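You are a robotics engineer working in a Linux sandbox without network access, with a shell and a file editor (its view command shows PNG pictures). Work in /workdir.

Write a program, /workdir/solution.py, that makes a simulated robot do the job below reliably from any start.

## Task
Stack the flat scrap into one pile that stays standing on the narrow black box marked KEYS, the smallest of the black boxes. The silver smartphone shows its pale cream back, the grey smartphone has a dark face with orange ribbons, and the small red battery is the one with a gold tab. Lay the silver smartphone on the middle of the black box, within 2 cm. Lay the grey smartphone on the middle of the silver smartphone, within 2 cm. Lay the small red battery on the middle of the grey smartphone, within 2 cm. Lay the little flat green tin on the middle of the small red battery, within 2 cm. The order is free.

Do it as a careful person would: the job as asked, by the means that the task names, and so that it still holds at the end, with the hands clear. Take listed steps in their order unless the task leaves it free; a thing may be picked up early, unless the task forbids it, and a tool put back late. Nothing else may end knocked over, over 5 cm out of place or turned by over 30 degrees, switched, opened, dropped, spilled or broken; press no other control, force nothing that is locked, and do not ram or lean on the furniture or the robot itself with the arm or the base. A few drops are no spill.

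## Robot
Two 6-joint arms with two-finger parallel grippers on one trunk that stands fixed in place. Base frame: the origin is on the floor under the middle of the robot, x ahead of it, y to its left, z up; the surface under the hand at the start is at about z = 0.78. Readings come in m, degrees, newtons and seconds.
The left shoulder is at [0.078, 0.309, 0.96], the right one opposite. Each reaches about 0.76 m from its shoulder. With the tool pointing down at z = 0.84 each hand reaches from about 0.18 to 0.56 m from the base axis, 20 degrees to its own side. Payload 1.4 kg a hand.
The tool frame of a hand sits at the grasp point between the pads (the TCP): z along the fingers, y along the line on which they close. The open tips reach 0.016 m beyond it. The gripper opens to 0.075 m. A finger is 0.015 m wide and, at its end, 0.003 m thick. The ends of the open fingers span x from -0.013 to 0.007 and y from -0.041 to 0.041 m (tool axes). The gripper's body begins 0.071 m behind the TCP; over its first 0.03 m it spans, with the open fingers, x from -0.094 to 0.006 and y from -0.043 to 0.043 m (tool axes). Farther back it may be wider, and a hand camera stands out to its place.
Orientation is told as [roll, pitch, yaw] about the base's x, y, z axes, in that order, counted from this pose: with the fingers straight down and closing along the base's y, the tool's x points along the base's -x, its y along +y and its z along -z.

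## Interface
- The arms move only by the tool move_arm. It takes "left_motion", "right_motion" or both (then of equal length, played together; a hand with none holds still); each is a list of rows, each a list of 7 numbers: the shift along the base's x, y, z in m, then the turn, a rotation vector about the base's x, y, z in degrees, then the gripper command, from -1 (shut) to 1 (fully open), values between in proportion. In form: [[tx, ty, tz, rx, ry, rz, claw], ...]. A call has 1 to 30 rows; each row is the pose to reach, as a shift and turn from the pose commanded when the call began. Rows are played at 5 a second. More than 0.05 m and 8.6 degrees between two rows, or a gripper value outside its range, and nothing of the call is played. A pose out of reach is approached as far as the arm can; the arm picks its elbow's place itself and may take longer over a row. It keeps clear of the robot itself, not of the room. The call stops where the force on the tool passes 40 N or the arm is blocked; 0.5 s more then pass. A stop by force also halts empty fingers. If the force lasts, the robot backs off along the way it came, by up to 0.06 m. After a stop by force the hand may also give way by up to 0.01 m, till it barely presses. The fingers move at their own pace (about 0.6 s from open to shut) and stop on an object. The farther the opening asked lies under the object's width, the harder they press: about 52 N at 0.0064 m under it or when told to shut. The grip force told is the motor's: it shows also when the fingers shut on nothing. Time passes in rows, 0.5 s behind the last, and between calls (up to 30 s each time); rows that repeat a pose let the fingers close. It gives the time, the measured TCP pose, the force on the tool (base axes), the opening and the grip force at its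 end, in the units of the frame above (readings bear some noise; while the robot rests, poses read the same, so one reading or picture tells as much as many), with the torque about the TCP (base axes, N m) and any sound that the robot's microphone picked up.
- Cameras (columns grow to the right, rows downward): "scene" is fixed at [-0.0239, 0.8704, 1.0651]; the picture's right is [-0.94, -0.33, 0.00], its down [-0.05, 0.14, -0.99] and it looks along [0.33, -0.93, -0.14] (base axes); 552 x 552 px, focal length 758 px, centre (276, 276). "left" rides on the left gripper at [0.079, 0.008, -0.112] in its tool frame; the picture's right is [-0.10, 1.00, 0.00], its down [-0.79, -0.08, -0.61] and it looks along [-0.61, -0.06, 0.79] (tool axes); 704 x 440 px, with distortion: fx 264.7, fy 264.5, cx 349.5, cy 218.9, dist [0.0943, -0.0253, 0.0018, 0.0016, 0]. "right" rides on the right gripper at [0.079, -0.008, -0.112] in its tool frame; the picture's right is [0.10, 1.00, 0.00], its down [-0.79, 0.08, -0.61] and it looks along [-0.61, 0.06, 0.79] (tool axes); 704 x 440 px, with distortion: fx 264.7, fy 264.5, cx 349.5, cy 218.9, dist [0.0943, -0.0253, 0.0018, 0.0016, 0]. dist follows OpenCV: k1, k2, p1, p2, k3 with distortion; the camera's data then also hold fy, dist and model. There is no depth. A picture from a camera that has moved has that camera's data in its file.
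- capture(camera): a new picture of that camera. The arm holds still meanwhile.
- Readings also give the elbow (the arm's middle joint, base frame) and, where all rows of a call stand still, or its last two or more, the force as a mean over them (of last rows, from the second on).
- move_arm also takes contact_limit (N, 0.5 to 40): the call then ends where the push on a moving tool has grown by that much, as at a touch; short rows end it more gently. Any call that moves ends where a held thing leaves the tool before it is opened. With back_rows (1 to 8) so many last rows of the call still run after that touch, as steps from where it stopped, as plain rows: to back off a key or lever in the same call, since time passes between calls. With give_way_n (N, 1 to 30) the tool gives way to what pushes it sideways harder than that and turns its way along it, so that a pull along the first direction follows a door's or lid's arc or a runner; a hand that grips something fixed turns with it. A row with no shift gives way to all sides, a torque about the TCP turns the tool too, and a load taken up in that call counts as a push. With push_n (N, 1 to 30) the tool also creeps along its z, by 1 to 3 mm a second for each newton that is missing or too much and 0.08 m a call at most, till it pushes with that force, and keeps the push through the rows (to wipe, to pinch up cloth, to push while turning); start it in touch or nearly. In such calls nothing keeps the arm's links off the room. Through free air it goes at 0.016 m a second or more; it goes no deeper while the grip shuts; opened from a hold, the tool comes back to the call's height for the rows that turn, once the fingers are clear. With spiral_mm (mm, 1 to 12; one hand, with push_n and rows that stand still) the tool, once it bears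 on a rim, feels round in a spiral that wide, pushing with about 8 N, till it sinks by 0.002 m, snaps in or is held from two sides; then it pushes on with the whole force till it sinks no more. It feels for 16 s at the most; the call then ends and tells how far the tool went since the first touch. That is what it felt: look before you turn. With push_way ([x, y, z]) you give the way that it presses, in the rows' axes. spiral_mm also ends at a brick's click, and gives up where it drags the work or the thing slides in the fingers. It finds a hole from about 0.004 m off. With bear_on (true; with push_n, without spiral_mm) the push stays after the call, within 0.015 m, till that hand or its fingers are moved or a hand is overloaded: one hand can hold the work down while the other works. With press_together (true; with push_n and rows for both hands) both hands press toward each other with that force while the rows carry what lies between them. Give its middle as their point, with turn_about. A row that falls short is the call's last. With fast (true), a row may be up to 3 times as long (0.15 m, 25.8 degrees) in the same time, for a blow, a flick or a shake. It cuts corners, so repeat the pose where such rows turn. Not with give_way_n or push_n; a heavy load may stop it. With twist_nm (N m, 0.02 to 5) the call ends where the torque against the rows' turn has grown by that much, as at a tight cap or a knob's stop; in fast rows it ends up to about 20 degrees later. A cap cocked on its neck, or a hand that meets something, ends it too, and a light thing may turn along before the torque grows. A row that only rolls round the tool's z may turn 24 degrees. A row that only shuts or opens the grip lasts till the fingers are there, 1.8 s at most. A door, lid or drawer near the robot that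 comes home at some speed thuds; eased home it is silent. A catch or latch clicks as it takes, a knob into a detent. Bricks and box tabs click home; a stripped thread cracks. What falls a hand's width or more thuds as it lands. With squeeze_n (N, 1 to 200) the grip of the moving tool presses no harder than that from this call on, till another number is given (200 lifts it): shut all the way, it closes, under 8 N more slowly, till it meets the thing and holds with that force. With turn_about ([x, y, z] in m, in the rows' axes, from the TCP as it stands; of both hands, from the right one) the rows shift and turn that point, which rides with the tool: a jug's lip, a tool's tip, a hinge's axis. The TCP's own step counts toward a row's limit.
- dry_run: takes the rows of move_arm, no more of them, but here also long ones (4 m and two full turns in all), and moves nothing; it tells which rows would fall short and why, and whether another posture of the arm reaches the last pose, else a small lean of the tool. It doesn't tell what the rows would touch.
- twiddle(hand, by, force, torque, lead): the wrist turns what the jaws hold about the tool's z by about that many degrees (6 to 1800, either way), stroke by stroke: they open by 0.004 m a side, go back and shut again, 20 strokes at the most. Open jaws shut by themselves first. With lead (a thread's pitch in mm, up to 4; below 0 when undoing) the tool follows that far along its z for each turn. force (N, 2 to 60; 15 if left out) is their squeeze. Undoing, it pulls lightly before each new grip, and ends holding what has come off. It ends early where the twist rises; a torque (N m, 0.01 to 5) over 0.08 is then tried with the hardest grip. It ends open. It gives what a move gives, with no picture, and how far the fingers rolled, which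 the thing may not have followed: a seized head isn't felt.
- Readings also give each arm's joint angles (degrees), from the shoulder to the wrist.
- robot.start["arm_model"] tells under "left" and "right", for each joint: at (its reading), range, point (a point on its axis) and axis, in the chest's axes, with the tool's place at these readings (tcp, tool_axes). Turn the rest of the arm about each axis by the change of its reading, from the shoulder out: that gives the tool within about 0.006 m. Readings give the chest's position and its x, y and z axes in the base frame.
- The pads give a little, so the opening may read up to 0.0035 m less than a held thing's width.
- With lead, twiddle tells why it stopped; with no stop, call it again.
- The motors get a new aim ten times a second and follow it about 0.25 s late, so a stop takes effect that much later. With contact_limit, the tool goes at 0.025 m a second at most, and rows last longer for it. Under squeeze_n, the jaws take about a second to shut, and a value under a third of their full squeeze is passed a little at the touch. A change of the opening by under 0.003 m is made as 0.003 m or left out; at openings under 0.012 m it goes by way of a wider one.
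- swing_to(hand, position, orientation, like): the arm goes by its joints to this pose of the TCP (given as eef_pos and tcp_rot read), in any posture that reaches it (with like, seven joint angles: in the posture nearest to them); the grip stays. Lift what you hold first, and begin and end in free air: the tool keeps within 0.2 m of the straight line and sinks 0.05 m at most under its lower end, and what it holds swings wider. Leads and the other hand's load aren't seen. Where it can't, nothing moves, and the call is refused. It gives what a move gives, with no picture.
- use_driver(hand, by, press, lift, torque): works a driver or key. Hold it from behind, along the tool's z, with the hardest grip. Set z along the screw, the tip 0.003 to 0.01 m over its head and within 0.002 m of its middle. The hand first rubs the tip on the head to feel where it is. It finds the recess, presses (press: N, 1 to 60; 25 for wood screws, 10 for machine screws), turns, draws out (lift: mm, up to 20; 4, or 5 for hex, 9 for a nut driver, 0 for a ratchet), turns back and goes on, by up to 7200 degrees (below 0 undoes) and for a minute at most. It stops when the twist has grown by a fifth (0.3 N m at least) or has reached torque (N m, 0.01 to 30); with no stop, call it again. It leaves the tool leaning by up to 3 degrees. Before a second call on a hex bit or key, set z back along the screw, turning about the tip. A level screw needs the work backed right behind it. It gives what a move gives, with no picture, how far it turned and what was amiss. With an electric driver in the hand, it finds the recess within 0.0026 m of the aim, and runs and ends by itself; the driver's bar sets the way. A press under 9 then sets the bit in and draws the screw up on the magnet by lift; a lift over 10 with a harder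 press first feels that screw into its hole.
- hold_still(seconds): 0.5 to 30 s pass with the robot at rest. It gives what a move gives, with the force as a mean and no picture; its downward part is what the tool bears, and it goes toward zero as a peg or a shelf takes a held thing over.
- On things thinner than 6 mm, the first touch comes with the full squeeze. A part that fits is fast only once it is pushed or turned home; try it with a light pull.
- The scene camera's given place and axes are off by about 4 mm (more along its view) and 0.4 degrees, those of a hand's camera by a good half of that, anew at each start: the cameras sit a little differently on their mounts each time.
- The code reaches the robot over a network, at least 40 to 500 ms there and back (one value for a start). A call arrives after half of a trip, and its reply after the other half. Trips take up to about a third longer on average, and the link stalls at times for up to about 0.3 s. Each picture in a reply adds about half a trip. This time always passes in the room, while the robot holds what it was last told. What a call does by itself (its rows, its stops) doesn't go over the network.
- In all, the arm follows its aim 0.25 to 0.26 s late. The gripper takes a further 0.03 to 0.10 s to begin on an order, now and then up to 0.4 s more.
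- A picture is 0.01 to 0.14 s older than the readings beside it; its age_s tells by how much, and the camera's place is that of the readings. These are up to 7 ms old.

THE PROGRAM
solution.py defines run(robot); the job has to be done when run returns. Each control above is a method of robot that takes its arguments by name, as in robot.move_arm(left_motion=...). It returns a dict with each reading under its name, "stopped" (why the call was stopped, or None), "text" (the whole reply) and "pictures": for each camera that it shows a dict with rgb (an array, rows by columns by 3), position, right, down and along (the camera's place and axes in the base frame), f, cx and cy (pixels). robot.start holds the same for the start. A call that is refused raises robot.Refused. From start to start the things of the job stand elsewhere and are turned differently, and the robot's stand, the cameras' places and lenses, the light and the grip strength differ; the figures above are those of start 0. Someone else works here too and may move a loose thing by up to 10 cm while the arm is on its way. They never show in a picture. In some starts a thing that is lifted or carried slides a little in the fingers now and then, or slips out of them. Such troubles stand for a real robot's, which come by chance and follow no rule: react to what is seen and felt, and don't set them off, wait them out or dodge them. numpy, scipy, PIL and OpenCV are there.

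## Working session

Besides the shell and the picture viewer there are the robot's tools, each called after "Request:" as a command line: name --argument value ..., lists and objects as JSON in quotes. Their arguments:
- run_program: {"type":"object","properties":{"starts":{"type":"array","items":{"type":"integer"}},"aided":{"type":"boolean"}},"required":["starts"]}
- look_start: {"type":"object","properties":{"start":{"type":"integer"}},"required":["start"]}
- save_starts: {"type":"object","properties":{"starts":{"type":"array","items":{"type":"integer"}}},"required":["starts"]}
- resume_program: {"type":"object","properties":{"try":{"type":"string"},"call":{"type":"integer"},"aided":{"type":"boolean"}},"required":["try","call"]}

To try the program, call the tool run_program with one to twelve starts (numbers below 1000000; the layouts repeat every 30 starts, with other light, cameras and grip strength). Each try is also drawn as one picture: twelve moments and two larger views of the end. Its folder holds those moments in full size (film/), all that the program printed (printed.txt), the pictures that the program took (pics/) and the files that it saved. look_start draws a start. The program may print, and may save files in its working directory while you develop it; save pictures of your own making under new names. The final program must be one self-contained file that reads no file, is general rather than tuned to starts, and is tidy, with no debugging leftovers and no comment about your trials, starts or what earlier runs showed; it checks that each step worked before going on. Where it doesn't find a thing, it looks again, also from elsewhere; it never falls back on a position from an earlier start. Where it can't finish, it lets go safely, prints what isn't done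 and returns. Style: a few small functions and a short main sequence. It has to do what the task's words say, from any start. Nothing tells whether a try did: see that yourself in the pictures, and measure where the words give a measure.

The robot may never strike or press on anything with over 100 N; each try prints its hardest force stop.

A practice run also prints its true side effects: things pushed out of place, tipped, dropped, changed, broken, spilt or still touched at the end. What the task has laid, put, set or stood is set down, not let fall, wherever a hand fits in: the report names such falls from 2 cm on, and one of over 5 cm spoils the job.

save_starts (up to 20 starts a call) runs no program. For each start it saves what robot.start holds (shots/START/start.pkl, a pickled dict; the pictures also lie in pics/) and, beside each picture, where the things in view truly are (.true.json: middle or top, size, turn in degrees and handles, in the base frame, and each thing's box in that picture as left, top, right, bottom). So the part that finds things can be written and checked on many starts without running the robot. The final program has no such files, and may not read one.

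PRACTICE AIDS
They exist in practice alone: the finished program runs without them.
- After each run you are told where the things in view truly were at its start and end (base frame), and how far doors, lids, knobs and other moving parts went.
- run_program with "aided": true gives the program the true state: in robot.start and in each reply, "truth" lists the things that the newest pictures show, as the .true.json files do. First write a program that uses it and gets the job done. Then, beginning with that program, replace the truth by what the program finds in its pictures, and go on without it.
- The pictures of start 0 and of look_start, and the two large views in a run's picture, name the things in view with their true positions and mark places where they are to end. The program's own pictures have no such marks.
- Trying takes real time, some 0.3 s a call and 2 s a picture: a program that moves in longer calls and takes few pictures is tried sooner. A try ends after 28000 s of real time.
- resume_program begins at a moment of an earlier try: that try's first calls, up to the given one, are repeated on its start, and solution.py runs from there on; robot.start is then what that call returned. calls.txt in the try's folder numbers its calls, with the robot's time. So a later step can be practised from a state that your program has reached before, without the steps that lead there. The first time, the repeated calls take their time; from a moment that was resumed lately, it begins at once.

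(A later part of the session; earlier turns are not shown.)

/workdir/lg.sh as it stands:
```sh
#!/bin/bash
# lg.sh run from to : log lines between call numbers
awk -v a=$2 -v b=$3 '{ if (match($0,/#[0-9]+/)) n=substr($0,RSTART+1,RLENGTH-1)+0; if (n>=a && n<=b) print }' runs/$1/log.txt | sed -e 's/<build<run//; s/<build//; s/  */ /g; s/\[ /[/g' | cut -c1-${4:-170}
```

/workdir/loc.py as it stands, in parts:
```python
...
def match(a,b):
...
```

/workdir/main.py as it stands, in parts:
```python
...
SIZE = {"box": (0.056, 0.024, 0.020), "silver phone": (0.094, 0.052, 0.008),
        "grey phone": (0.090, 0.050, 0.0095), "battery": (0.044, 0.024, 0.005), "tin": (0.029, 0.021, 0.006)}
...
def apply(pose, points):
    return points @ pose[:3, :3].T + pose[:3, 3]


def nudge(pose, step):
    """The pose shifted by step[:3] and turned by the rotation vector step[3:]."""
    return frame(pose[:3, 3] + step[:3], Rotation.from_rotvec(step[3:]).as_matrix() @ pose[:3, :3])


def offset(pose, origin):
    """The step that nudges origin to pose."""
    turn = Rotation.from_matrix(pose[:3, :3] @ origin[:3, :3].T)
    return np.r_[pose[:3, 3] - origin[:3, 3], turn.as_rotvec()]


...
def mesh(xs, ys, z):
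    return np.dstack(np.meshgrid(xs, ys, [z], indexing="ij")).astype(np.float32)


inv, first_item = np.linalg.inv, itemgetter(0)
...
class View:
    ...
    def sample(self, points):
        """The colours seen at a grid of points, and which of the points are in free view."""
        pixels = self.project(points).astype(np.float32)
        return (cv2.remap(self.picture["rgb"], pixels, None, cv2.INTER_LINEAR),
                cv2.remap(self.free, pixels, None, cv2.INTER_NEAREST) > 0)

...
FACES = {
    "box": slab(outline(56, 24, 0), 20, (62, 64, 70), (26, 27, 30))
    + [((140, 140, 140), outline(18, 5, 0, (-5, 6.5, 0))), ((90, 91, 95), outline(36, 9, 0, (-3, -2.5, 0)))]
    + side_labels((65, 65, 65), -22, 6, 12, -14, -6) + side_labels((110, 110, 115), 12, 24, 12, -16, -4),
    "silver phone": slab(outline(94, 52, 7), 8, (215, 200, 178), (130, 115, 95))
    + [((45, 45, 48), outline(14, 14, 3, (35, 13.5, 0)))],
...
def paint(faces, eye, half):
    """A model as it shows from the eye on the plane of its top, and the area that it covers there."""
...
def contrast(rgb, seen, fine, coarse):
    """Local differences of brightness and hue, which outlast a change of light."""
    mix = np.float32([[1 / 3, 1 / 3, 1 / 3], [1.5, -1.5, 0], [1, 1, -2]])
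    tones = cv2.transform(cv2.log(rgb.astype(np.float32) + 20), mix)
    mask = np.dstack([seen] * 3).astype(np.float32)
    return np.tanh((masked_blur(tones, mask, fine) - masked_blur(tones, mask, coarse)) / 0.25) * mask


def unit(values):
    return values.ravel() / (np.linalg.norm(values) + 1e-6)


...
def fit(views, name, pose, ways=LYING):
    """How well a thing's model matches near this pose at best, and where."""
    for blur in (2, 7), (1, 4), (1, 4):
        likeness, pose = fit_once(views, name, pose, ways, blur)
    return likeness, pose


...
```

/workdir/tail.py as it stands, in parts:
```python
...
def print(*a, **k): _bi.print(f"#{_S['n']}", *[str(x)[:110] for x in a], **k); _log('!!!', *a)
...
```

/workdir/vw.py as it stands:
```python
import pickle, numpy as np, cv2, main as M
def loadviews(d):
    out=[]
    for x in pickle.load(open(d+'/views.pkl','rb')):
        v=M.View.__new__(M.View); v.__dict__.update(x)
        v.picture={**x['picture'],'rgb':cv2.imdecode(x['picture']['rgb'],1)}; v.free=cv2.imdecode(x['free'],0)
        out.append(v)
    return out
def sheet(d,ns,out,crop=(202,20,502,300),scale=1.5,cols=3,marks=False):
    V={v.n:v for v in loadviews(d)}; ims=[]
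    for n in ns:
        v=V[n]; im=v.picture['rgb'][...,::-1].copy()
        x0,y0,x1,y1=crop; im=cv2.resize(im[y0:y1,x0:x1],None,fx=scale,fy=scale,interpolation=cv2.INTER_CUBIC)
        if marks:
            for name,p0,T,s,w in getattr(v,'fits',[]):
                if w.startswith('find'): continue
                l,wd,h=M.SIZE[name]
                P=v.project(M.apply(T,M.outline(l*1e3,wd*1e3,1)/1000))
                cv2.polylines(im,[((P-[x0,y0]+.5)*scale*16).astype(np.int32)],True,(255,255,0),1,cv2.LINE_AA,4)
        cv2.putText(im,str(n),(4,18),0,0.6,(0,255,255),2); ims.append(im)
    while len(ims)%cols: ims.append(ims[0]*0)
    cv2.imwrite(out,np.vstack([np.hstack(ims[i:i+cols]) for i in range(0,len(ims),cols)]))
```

```bash
cd /workdir && ./lg.sh 014_start57 105 260 200 | grep -v -E "survey|park|lift<|lower<|settle<" | grep -v -E "^(left|right)_" | cut -c1-190
```

```text
CORRECT left [0. 0. -0.1] -> [-0.6 -6.3 137.8]
 #106 t162.1 l set_opening<pick n6 ask[0. 0. 0.] got[-0.1 -0.2 0. ] rot[0.1 0.1 -0.1] z-0.0 F[-3.9, 0.7, 1.7] o0.051 g50.9
LOOK #107 specks 242 change[-0.1 0. 0.3 0. 0. 0.1] err[4.8 5. 0.2 -0.7 0.7 1.1] tipz 0.3
 FIT pick silver phone s=0.56 own[-0.2 -2.7 0. 0. 0. -1. ] at[494.1 96.6 788. -90.5 0. 0. ]
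CORRECT left [-2.1 -0. -0. ] -> [-2.6 -6.1 137.9]
 #115 t171.1 l move<travel<carry n5 ask[0. 0. 35.6] got[-0.7 0. 35.2] rot[0.1 0.1 -0.1] z43.6 F[-0.6, 0.3, -3.7] o0.051 g51.3
 #116 t175.3 l move<travel<carry n18 ask[-119.4 -283.6 0.4] got[-115. -284.3 12.6] rot[-1.2 -1.3 0.2] z56.3 F[-5.8, 7.6, -2.4] o0.051 g51.0
LOOK #118 specks 606 change[7.2 1. -5.8 1.3 0.1 -0.1] err[9.9 5.9 -5.6 0.6 0.8 1. ] tipz 50.5
 FIT locate<watch_hold<aim silver phone s=0.30 own[-0.8 0.2 -0. -0. -0. 1. ] at[384.7 -185.6 838.2 -96.7 0.3 1.2]
 FIT locate<watch_hold<aim silver phone s=0.34 own[8.7 -0.5 -5.9 0.8 -2.4 -0.6] at[383.3 -194.1 832.2 -97.4 -2.1 2. ]
!!! Setback: the silver phone has slid in the fingers.
 #120 t184.0 l move<travel<carry n24 ask[-29.2 339.3 -6.5] got[-32.6 336.6 -10.6] rot[2.1 1.1 -0.6] z39.9 F[1.8, -3.0, -2.1] o0.051 g50.9
LOOK #122 specks 1388 change[-9.3 -5. 4.4 -0.6 -0.1 -0.4] err[0.6 1. -1.2 -0. 0.7 0.6] tipz 44.3
 #144 t208.2 l set_opening<let_go<put_down n6 ask[0. 0. 0.] got[0.2 -0.1 0.4] rot[0. -0.1 0. ] z1.8 F[1.1, -0.8, -3.3] o0.0651 g0.0
 #147 t211.7 l move<travel<let_go n5 ask[0. 0. 30.] got[-0.1 0.3 29.7] rot[0.1 0.2 -0.1] z41.4 F[0.8, 0.5, -2.6] o0.0651 g0.1
 REST 2 [0.2 -0.5 0.2 0. 0. 0. ]
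SURVEY 19968 front 0.286
FOUND box [317.3 -158.7 800. 82.1 0. 0. ]
FOUND silver phone [363.9 161.4 788. 1. 0. 0. ]
FOUND grey phone [356.7 37.8 789.5 134.8 0. 0. ]
FOUND battery [440.4 -6.3 785. -89.4 0. 0. ]
FOUND tin [419.1 -59.8 786. -174.7 0. 0. ]
PLAN silver phone left [0. -20. 0.] open 0.074 strain [-3.2 -2.6 -2.4 -4.6] [0.4 -0.9 -6.3 -3.7] to [317.3 -158.7 808. -97.9 0. 0. ] cpu 0.1
 #175 t267.4 l move<travel<pick n17 ask[80.2 -258.7 -110.7] got[76.8 -258.1 -112. ] rot[0.1 0.5 -0.3] z73.7 F[-3.2, 2.1, -1.0] o0.0751 g0.1
LOOK #177 specks 1630 change[-2.7 1.8 -0.6 -0.5 0.1 -0.4] err[1. 2.2 0.3 -0.3 0.6 1. ] tipz 73.1
 FIT locate<confirm<pick silver phone s=0.92 own[-0.2 0.5 0. 0. 0. -0.2] at[363.6 161.9 788. 0.8 0. 0. ]
LOOK #181 specks 1043 change[0.5 0.3 -0.4 0. -0.1 0.1] err[1.5 2.5 -0.1 -0.3 0.5 1. ] tipz 33.2
 FIT locate<confirm<pick silver phone s=0.90 own[0.1 0.1 0. 0. 0. -0.1] at[363.7 162. 788. 0.7 0. 0. ]
LOOK #186 specks 601 change[0. 0.1 -0.4 -0. 0.1 -0.1] err[1.6 2.6 -0.6 -0.3 0.6 1. ] tipz 13.0
 FIT locate<confirm<pick silver phone s=0.86 own[-0.2 0. 0. 0. 0. -0. ] at[363.5 162. 788. 0.7 0. 0. ]
CORRECT left [0. 0. -0.2] -> [-2.6 -6.3 138. ]
 #195 t288.5 l set_opening<pick n6 ask[0. 0. 0.] got[1. -1. 0.1] rot[-0.2 -0.2 -0.1] z0.1 F[0.4, 1.3, 1.7] o0.051 g50.4
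LOOK #196 specks 631 change[0.2 0.2 0.2 0. -0.1 0.1] err[1.8 2.8 -0.6 -0.3 0.5 1.1] tipz 0.3
 FIT pick silver phone s=0.77 own[0.1 0.1 0. 0. 0. -0.1] at[363.6 162. 788. 0.6 0. 0. ]
CORRECT left [-0. 0.4 0. ] -> [-2.2 -6.3 138. ]
 #202 t295.5 l move<travel<carry n5 ask[0. 0. 34.4] got[1.3 -0.7 34.4] rot[-0. 0.1 -0. ] z44.0 F[-0.3, 0.0, -4.4] o0.051 g51.0
 #203 t300.8 l move<travel<carry n24 ask[-8.7 -316.1 0. ] got[-4. -316. -0.3] rot[-1.1 1.5 0.4] z43.6 F[2.4, -3.6, -0.1] o0.051 g51.0
LOOK #205 specks 686 change[7.9 2.4 -5.1 0.9 0.2 0.1] err[9.7 5.6 -5.7 0.6 0.8 1.1] tipz 38.5
 FIT locate<watch_hold<aim silver phone s=0.58 own[-0.5 -0.1 -0. 0. -0. -0.2] at[362.6 -156.4 826.3 -97.6 -0.5 -1.7]
 FIT locate<watch_hold<aim silver phone s=0.51 own[1.4 -0.7 -2.4 0.4 -0.2 -0.5] at[361.7 -157.7 824. -98.1 -0.7 -1.3]
 FIT locate<confirm<aim box s=0.00 own[-0. 0. 0. 0. 0. -0.] at[317.3 -158.7 800. 82.1 0. 0. ]
 FIT locate<confirm<aim box s=0.24 own[7.6 8.7 -6.1 -0.6 0.3 -2.1] at[564.4 -224.9 793.9 -93.7 0.3 -0.6]
 #206 t305.1 l move<travel<carry n2 ask[-1.1 1.7 5.5] got[-0.4 1.2 0.3] rot[0.2 0.1 -0. ] z38.8 F[3.4, -5.5, -1.7] o0.051 g51.3
 #207 t306.1 l move<travel<carry n2 ask[-0.7 0.5 5.2] got[-2.2 1.9 2.8] rot[0.7 0.4 -0.1] z41.7 F[-0.3, 0.7, -3.3] o0.051 g50.5
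 #208 t307.4 l move<travel<carry n4 ask[-37. -25.6 2.4] got[-38.5 -25.7 4. ] rot[-0.2 0.4 -0.5] z45.6 F[3.4, -5.6, -1.7] o0.051 g50.4
LOOK #210 specks 644 change[-0.7 -1.6 -1.2 0.2 0. -0.1] err[8.9 4. -6.9 0.8 0.8 1. ] tipz 44.5
 FIT locate<watch_hold<aim silver phone s=0.63 own[0.4 0.1 0. 0. 0. 0.1] at[321. -181. 832.3 -98.5 -0.1 -0.4]
 FIT locate<watch_hold<aim silver phone s=0.67 own[2.1 -0.3 -2.4 0.3 -1.7 0.2] at[320.4 -183.1 829.9 -98.3 -1.8 -0.1]
 FIT locate<confirm<aim box s=0.00 own[-0. 0. 0. 0. 0. -0.] at[317.3 -158.7 800. 82.1 0. 0. ]
 FIT locate<confirm<aim box s=0.46 own[-7. -0.7 -2.1 -3.2 -3.7 2.1] at[597.9 -407.9 797.9 121.1 -3.6 -3.3]
 #211 t312.3 l move<travel<carry n4 ask[32.4 16.7 -0.5] got[32.4 14.7 5.6] rot[-0.6 -0.6 0.2] z50.1 F[2.5, -3.8, -0.2] o0.051 g51.3
LOOK #213 specks 729 change[-1.3 -0.2 0.8 -0.1 -0.1 -0. ] err[7.6 3.8 -6.1 0.7 0.7 0.9] tipz 51.0
 FIT locate<watch_hold<aim silver phone s=0.54 own[-0.2 -0.2 0. -0. 0. 0.4] at[352.1 -166.2 838.8 -97.4 -0.5 0.8]
 FIT locate<watch_hold<aim silver phone s=0.48 own[2.3 0.2 -1.3 3.1 -3. 0.5] at[352. -168.5 837.5 -97.1 -3.6 3.8]
 FIT locate<confirm<aim box s=0.00 own[-0. 0. 0. 0. 0. -0.] at[317.3 -158.7 800. 82.1 0. 0. ]
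 guess box s=0.44 at[596.3 -403. 800. 118.1 0. 0. ]
 FIT locate<confirm<aim box s=0.47 own[8. 0.9 2.9 -2. -3.5 1.1] at[591.7 -396.4 802.9 119.3 -3.5 -2. ]
 #214 t317.1 l move<travel<carry n3 ask[-28.9 -12.1 -7. ] got[-26.6 -10.3 -11.7] rot[0.4 0.2 -0.4] z39.3 F[-0.3, 0.4, -2.4] o0.051 g51.1
LOOK #216 specks 675 change[1.5 0.5 -0.6 0. 0.1 0. ] err[9.1 4.4 -6.6 0.7 0.8 1. ] tipz 38.9
 FIT locate<watch_hold<aim silver phone s=0.61 own[0.2 0.3 0. 0. 0. -0.3] at[327.1 -176.1 826.6 -98.5 0.4 -0.2]
 FIT locate<watch_hold<aim silver phone s=0.64 own[2.2 -0.4 -2.6 -0.4 -1.5 -0.1] at[326.3 -178.2 824. -98.6 -1.2 -0.6]
 FIT locate<confirm<aim box s=0.00 own[-0. 0. 0. 0. 0. -0.] at[317.3 -158.7 800. 82.1 0. 0. ]
 guess box s=0.41 at[593.3 -401.3 800. 118.8 0. 0. ]
 FIT locate<confirm<aim box s=0.44 own[5.9 1.4 2.2 -8.3 -1.3 1.3] at[589.2 -396.8 802.2 120.2 -1.2 -8.3]
!!! Setback: the box isn't where the silver phone can be laid on it.
 #218 t327.0 l move<travel<carry n24 ask[30.2 331.4 4.8] got[28. 327.8 13.5] rot[2.9 -0.3 -0.3] z52.7 F[0.9, -2.3, -2.7] o0.051 g50.9
LOOK #220 specks 1517 change[-8.5 -3.1 6. -1. -0.2 -0.3] err[0.6 1.2 -0.7 -0.2 0.6 0.7] tipz 58.7
 #244 t353.3 l set_opening<let_go<put_down n6 ask[0. 0. 0.] got[-1.3 1.1 0. ] rot[0.3 0.3 0.1] z1.0 F[-2.7, 2.1, -2.9] o0.0651 g0.0
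 #248 t357.8 l move<travel<let_go n5 ask[0. 0. 30.] got[-3. 2.1 28.7] rot[0.2 0.4 -0. ] z43.3 F[-0.4, -0.4, -2.0] o0.0651 g0.0
```

View /workdir/runs/014_start57/film.png

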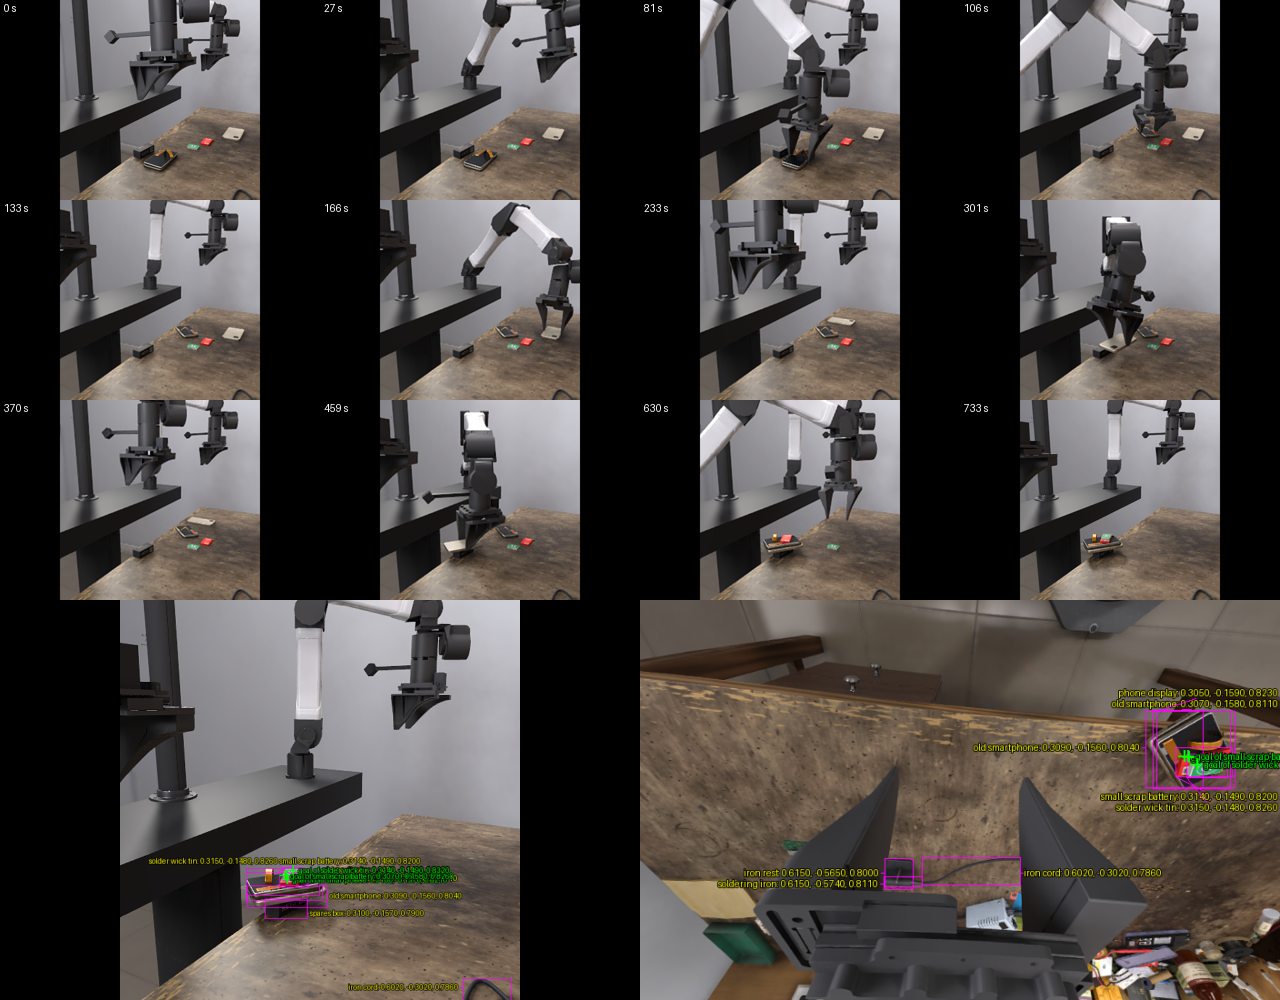

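```bash
cd /workdir && export OMP_NUM_THREADS=1 OPENBLAS_NUM_THREADS=1 && python -c "
import vw
vw.sheet('runs/014_start57',[107,118,196,205,210,213],'viz/a.png',crop=(100,0,604,330),scale=1.2,cols=3,marks=True)"; ./lg.sh 014_start57 260 330 200 | grep -E "PLAN|FIT|LOOK" | cut -c1-170
```

```text
 FIT locate<find_all<survey tin s=0.85 own[0. 0. 0. 0. 0. 0.1] at[419.1 -59.8 786. -174.5 0. 0. ]
 FIT locate<find_all<survey battery s=0.81 own[-0. 0.2 0. 0. 0. -0. ] at[440.6 -6.3 785. -89.4 0. 0. ]
 FIT locate<find_all<survey grey phone s=0.69 own[-0. -0. 0. 0. 0. -0.1] at[356.8 37.8 789.5 134.8 0. 0. ]
 FIT locate<find_all<survey silver phone s=0.87 own[0.8 1.3 0. 0. 0. 0.4] at[363.4 161.3 788. 0.4 0. 0. ]
 FIT locate<find_all<survey box s=0.75 own[0. -0. 0. 0. 0. -0.1] at[317.3 -158.6 800. 82. 0. 0. ]
PLAN silver phone left [0. 0. 0.] open 0.074 strain [-1.7 -1.3 -4. -4.9] [0.8 0.3 -6.6 0.9] to [317.3 -158.6 808. 52. 0. 0. ] cpu 0.1
LOOK #277 specks 1304 change[-0.2 2.3 0.3 -0.7 -0.1 0.1] err[2.2 2.6 1.2 -0.5 0.4 1.4] tipz 79.0
 FIT locate<confirm<pick silver phone s=0.93 own[0.2 0.3 0. 0. 0. 0. ] at[363.6 161.6 788. 0.5 0. 0. ]
LOOK #282 specks 677 change[-0.1 -0.4 -0.8 0.1 0.1 -0.1] err[2.2 2.2 0.4 -0.4 0.5 1.3] tipz 32.7
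 FIT locate<confirm<pick silver phone s=0.93 own[0. 0.1 0. 0. 0. 0. ] at[363.6 161.7 788. 0.5 0. 0. ]
LOOK #287 specks 418 change[0.4 0.3 0.2 0.1 0. 0.1] err[2.6 2.5 0.6 -0.3 0.5 1.3] tipz 13.4
 FIT locate<confirm<pick silver phone s=0.92 own[-0. -0.1 0. 0. 0. 0. ] at[363.6 161.6 788. 0.5 0. 0. ]
LOOK #298 specks 390 change[0.2 0.5 -0.2 -0. -0.1 0. ] err[2.8 3. -0.2 -0.3 0.4 1.4] tipz -0.2
 FIT pick silver phone s=0.88 own[0.1 -0.3 0. 0. 0. -0.4] at[363.7 161.2 788. 0.1 0. 0. ]
LOOK #307 specks 426 change[5.7 0.6 -3.1 1.1 0.5 0. ] err[8.5 3.4 -3.3 0.8 0.9 1.4] tipz 47.9
 FIT locate<watch_hold<aim silver phone s=0.83 own[-0.5 0.3 0. -0. 0. -0.4] at[328.7 -97.5 836.2 51.4 -1.6 1. ]
 FIT locate<confirm<aim box s=0.75 own[0.2 0.2 0. 0. 0. -0.3] at[317.2 -158.4 800. 81.7 0. 0. ]
LOOK #313 specks 431 change[1.1 -0.1 -1.9 0.2 -0.1 -0.1] err[9.6 3.4 -5.2 1. 0.8 1.3] tipz 37.8
 FIT locate<watch_hold<place silver phone s=0.84 own[0. -0. -0. -0. -0. 0.1] at[318.1 -159.3 826. 51.6 -0.1 0.2]
LOOK #317 specks 389 change[-0.3 0.2 -0.6 0.1 0.1 -0. ] err[9.3 3.6 -5.8 1.2 0.9 1.3] tipz 32.3
 FIT locate<watch_hold<place silver phone s=0.85 own[0. -0. 0. -0. -0. -0.] at[317.2 -158.6 820.5 51.6 -0.1 0.1]
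```

View /workdir/viz/a.png

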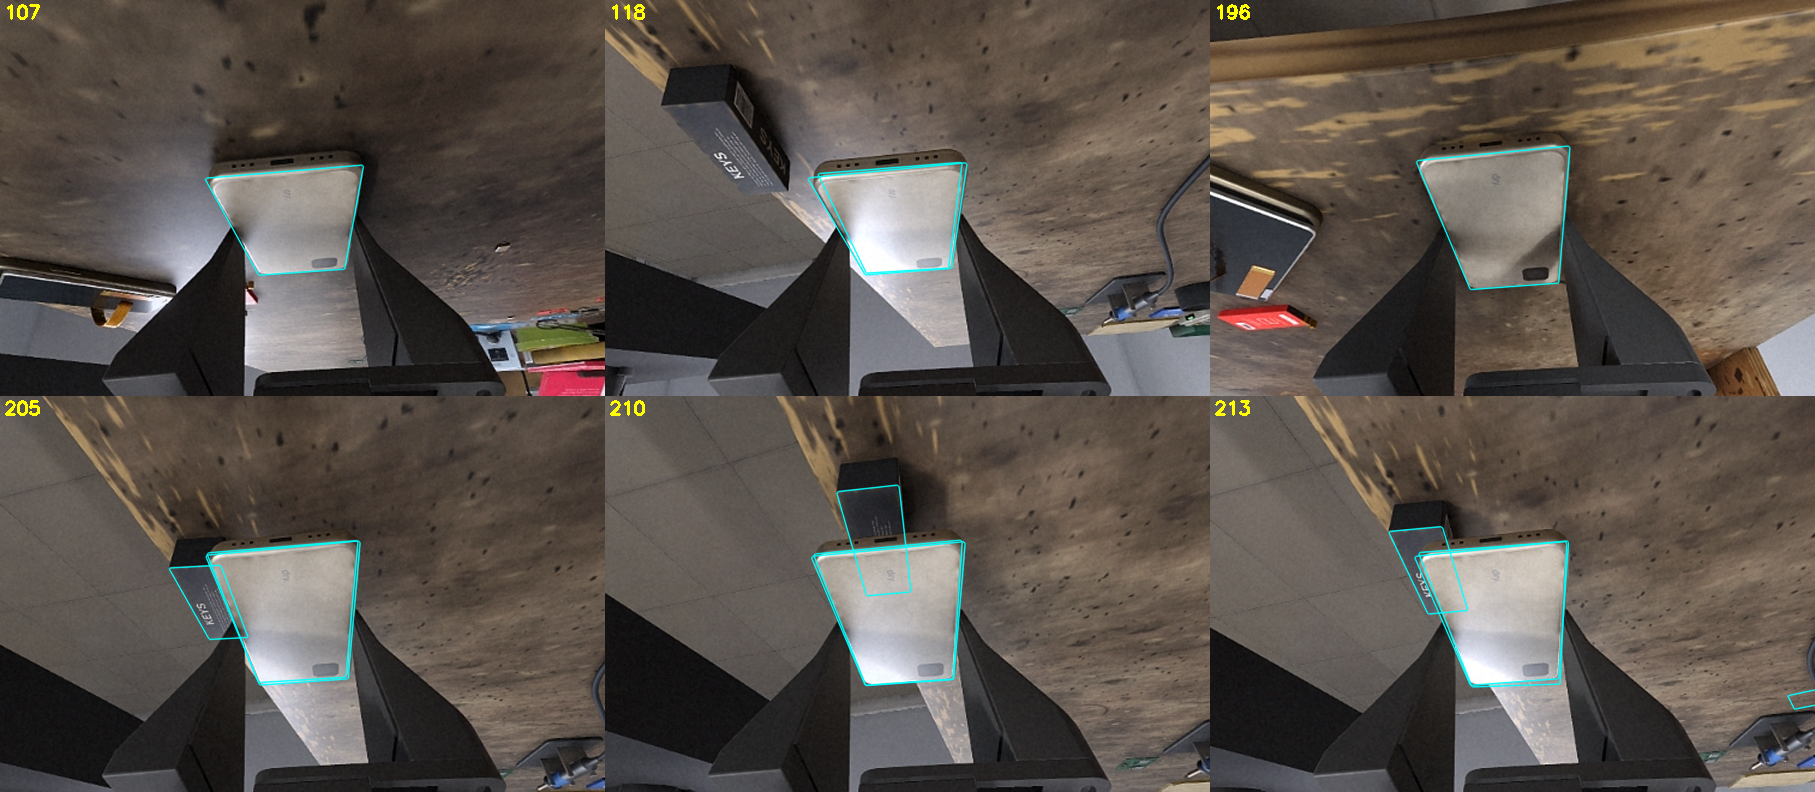

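```bash
cd /workdir && cat > st.py <<'E'
import glob,re,numpy as np,collections,sys
D=collections.defaultdict(list); big=[]
for d in sorted(glob.glob('runs/0*_start*')):
    if d[5:8]<sys.argv[1]: continue
    try: L=open(d+'/log.txt').read().split('\n')
    except: continue
    prev=None;n=0
    for l in L:
        m=re.match(r'LOOK #(\d+)',l)
        if m: n=m[1]; prev=None
        m=re.match(r'\s+FIT (\S+) (.*?) s=(\S+) own\[(.*?)\]',l)
        if not m: continue
        w=m[1].replace('locate<','').replace('<build<run','')
        if (w,m[2])==prev: continue
        prev=(w,m[2]); o=np.array(m[4].split(),float); s=float(m[3])
        D[m[2],w[:16]].append(s)
        if w.startswith('watch') and (abs(o).max()>1.8 or s<0.5): big.append((d[5:],n,m[2],s,o))
for k in sorted(D): print(k,len(D[k]),np.percentile(D[k],[0,5,20,50,90]).round(2))
for b in big: print(*b)
E
python st.py 011
```

```text
('battery', 'confirm<aim') 21 [0.73 0.73 0.77 0.79 0.84]
('battery', 'confirm<pick') 75 [0.03 0.18 0.87 0.89 0.9 ]
('battery', 'confirm<place') 21 [0.69 0.71 0.75 0.78 0.8 ]
('battery', 'find_all<survey') 37 [0.05 0.52 0.73 0.77 0.84]
('battery', 'find_all<survey<') 21 [0.32 0.33 0.37 0.39 0.46]
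('battery', 'pick') 22 [0.86 0.86 0.87 0.88 0.9 ]
('battery', 'watch_hold<aim') 21 [0.8  0.81 0.82 0.84 0.87]
('battery', 'watch_hold<place') 42 [0.69 0.71 0.73 0.77 0.83]
('box', 'confirm<aim') 29 [0.   0.   0.   0.7  0.77]
('box', 'find_all<survey') 11 [0.23 0.24 0.25 0.71 0.77]
('box', 'find_all<survey<') 47 [-0.05  0.02  0.03  0.06  0.1 ]
('grey phone', 'confirm<aim') 21 [0.62 0.69 0.74 0.76 0.82]
('grey phone', 'confirm<pick') 78 [0.7  0.75 0.78 0.8  0.82]
('grey phone', 'confirm<place') 23 [0.69 0.72 0.74 0.78 0.84]
('grey phone', 'find_all<survey') 37 [0.66 0.69 0.7  0.72 0.77]
('grey phone', 'find_all<survey<') 22 [0.36 0.39 0.43 0.46 0.5 ]
('grey phone', 'pick') 26 [0.56 0.64 0.74 0.77 0.8 ]
('grey phone', 'watch_hold<aim') 23 [0.5  0.52 0.59 0.75 0.8 ]
('grey phone', 'watch_hold<place') 46 [0.52 0.53 0.58 0.76 0.81]
('silver phone', 'confirm<aim') 23 [0.   0.75 0.86 0.92 0.94]
('silver phone', 'confirm<pick') 89 [0.29 0.79 0.86 0.9  0.92]
('silver phone', 'confirm<place') 22 [0.76 0.79 0.88 0.9  0.92]
('silver phone', 'find_all<survey') 16 [-0.02 -0.01  0.77  0.84  0.87]
('silver phone', 'find_all<survey<') 43 [0.04 0.08 0.1  0.11 0.15]
('silver phone', 'pick') 29 [0.51 0.6  0.73 0.84 0.89]
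('silver phone', 'watch_hold<aim') 30 [0.3  0.46 0.63 0.8  0.88]
('silver phone', 'watch_hold<place') 44 [0.58 0.66 0.79 0.82 0.87]
('tin', 'confirm<pick') 65 [0.15 0.84 0.87 0.89 0.91]
('tin', 'confirm<place') 21 [0.62 0.63 0.65 0.68 0.71]
('tin', 'find_all<survey') 58 [0.11 0.62 0.64 0.81 0.85]
('tin', 'pick') 21 [0.8  0.8  0.82 0.85 0.88]
('tin', 'watch_hold<aim') 21 [0.66 0.79 0.82 0.86 0.87]
('tin', 'watch_hold<place') 42 [0.53 0.55 0.6  0.63 0.67]
011_start31 193 grey phone 0.66 [ 2.7  0.1 -0.   0.  -0.   0.7]
011_start35 353 tin 0.63 [ 0.3  0.6  0.  -0.   0.   3.5]
011_start37 333 tin 0.63 [-0.2 -0.1  0.   0.  -0.   2.3]
011_start46 348 tin 0.6 [ 0.2 -0.2  0.   0.   0.   2.6]
011_start55 371 tin 0.68 [ 0.1  0.   0.   0.  -0.  -2. ]
014_start40 57 silver phone 0.39 [-2.   0.4  0.  -0.  -0.  -0.5]
014_start40 128 grey phone 0.58 [ 2.2 -0.2  0.   0.  -0.   0.1]
014_start40 270 tin 0.58 [-0.2  0.2  0.  -0.   0.   1.9]
014_start47 60 silver phone 0.6 [-4.6  0.1 -0.  -0.   0.  -0.2]
014_start47 271 tin 0.6 [ 0.2 -0.1  0.   0.   0.  -4.7]
014_start57 118 silver phone 0.3 [-0.8  0.2 -0.  -0.  -0.   1. ]
```

```bash
cd /workdir && export OMP_NUM_THREADS=1 OPENBLAS_NUM_THREADS=1 && cat > wtest.py <<'E'
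import glob,sys,numpy as np,collections,main as M,vw
from main import *
from multiprocessing import Pool
PW=[0]
def fit_once(views, name, pose, ways, blur):
    half = (np.array(SIZE[name][:2]) * 500 + SIZE[name][2] * 1000 + 10).astype(int)
    grid = mesh(np.arange(-half[0], half[0] + 1), np.arange(-half[1], half[1] + 1), 0) / 1000
    steps = np.diag([0.0004] * 3 + [0.015] * 3)[list(ways)]
    parts, wanted = [], []
    for view in views:
        eye=apply(inv(pose), view.pose[:3, 3])
        rgb, area = paint(FACES[name], eye * 1000, half)
        seen = view.sample(apply(pose, grid))[1]
        if (seen & area).sum() > 0.5 * area.sum():
            weight=(seen&area)[...,None]/np.linalg.norm(grid-eye,axis=2,keepdims=True)**PW[0]
            parts.append((view, seen, weight))
            wanted.append(unit(contrast(rgb, seen, *blur)*weight))
    if not parts:
        return 0, pose
    wanted = np.concatenate(wanted)
    def shown(step):
        points = apply(pose @ nudge(np.eye(4), step), grid)
        return np.concatenate([unit(contrast(v.sample(points)[0], seen, *blur)*w) for v, seen, w in parts])
    for _ in range(5):
        now = shown(np.zeros(6))
        likeness = now @ wanted / len(parts)
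        slopes = np.array([shown(step) - shown(-step) for step in steps]).T / 2
        change = np.clip(np.linalg.lstsq(slopes, wanted / max(likeness, 0.5) - now, rcond=None)[0], -5, 5)
        pose = pose @ nudge(np.eye(4), change @ steps)
        if abs(change).max() < 0.2:
            break
    return likeness, pose
M.fit_once=fit_once
def one(d):
    V=vw.loadviews(d); out=[]
    for pw in (0,1.5,2.5):
        PW[0]=pw; rel=None
        for v in V:
            for n,p0,T,s,w in getattr(v,'fits',[])[:1]:
                if n not in('silver phone','grey phone'): continue
                if w.startswith('pick'):
                    s,T=M.fit([v],n,p0); rel=inv(v.pose)@T; out.append((pw,n,d[5:],v.n,s,offset(inv(p0)@T,np.eye(4)),'pick'))
                elif 'watch' in w:
                    p0=v.pose@rel; s,T=M.fit([v],n,p0); out.append((pw,n,d[5:],v.n,s,offset(inv(p0)@T,np.eye(4)),'held'))
    return out
if __name__=='__main__':
    np.set_printoptions(precision=2,suppress=True)
    with Pool(2) as p: R=sum(p.map(one,[d for d in sorted(glob.glob('runs/01[1-9]_start*'))]),[])
    for n in('silver phone','grey phone'):
      for k in('pick','held'):
        for pw in (0,1.5,2.5):
            r=[x for x in R if x[0]==pw and x[1]==n and x[6]==k]; o=np.array([x[5] for x in r])[:,[0,1,5]]*[1e3,1e3,57.3]
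            print(n,k,pw,np.percentile([x[4] for x in r],[0,5,20,50]),'rms',np.sqrt((o**2).mean(0)),'max',abs(o).max(0))
E
python wtest.py
```

```text
silver phone pick 0 [0.51 0.6  0.73 0.84] rms [0.22 1.69 0.46] max [0.56 4.22 1.13]
silver phone pick 1.5 [0.49 0.57 0.73 0.85] rms [0.53 1.7  0.47] max [1.15 4.27 1.01]
silver phone pick 2.5 [0.48 0.56 0.72 0.86] rms [0.67 1.73 0.47] max [1.46 4.28 1.19]
silver phone held 0 [0.3  0.49 0.71 0.81] rms [1.18 0.27 0.5 ] max [5.51 0.85 1.69]
silver phone held 1.5 [0.31 0.53 0.64 0.83] rms [0.89 0.31 0.48] max [3.83 1.31 1.99]
silver phone held 2.5 [0.33 0.52 0.65 0.85] rms [0.82 0.33 0.45] max [3.36 1.64 1.47]
grey phone pick 0 [0.56 0.64 0.74 0.77] rms [0.52 1.39 1.91] max [1.37 3.02 3.36]
grey phone pick 1.5 [0.54 0.61 0.72 0.76] rms [0.43 1.4  1.9 ] max [1.01 3.04 3.34]
grey phone pick 2.5 [0.51 0.58 0.7  0.74] rms [0.41 1.4  1.88] max [1.07 3.05 3.31]
grey phone held 0 [0.5  0.53 0.58 0.75] rms [0.69 0.16 0.39] max [2.74 0.45 1.  ]
grey phone held 1.5 [0.5  0.52 0.59 0.76] rms [0.75 0.15 0.32] max [3.08 0.37 0.8 ]
grey phone held 2.5 [0.45 0.48 0.61 0.75] rms [0.77 0.16 0.31] max [3.14 0.52 0.78]
```

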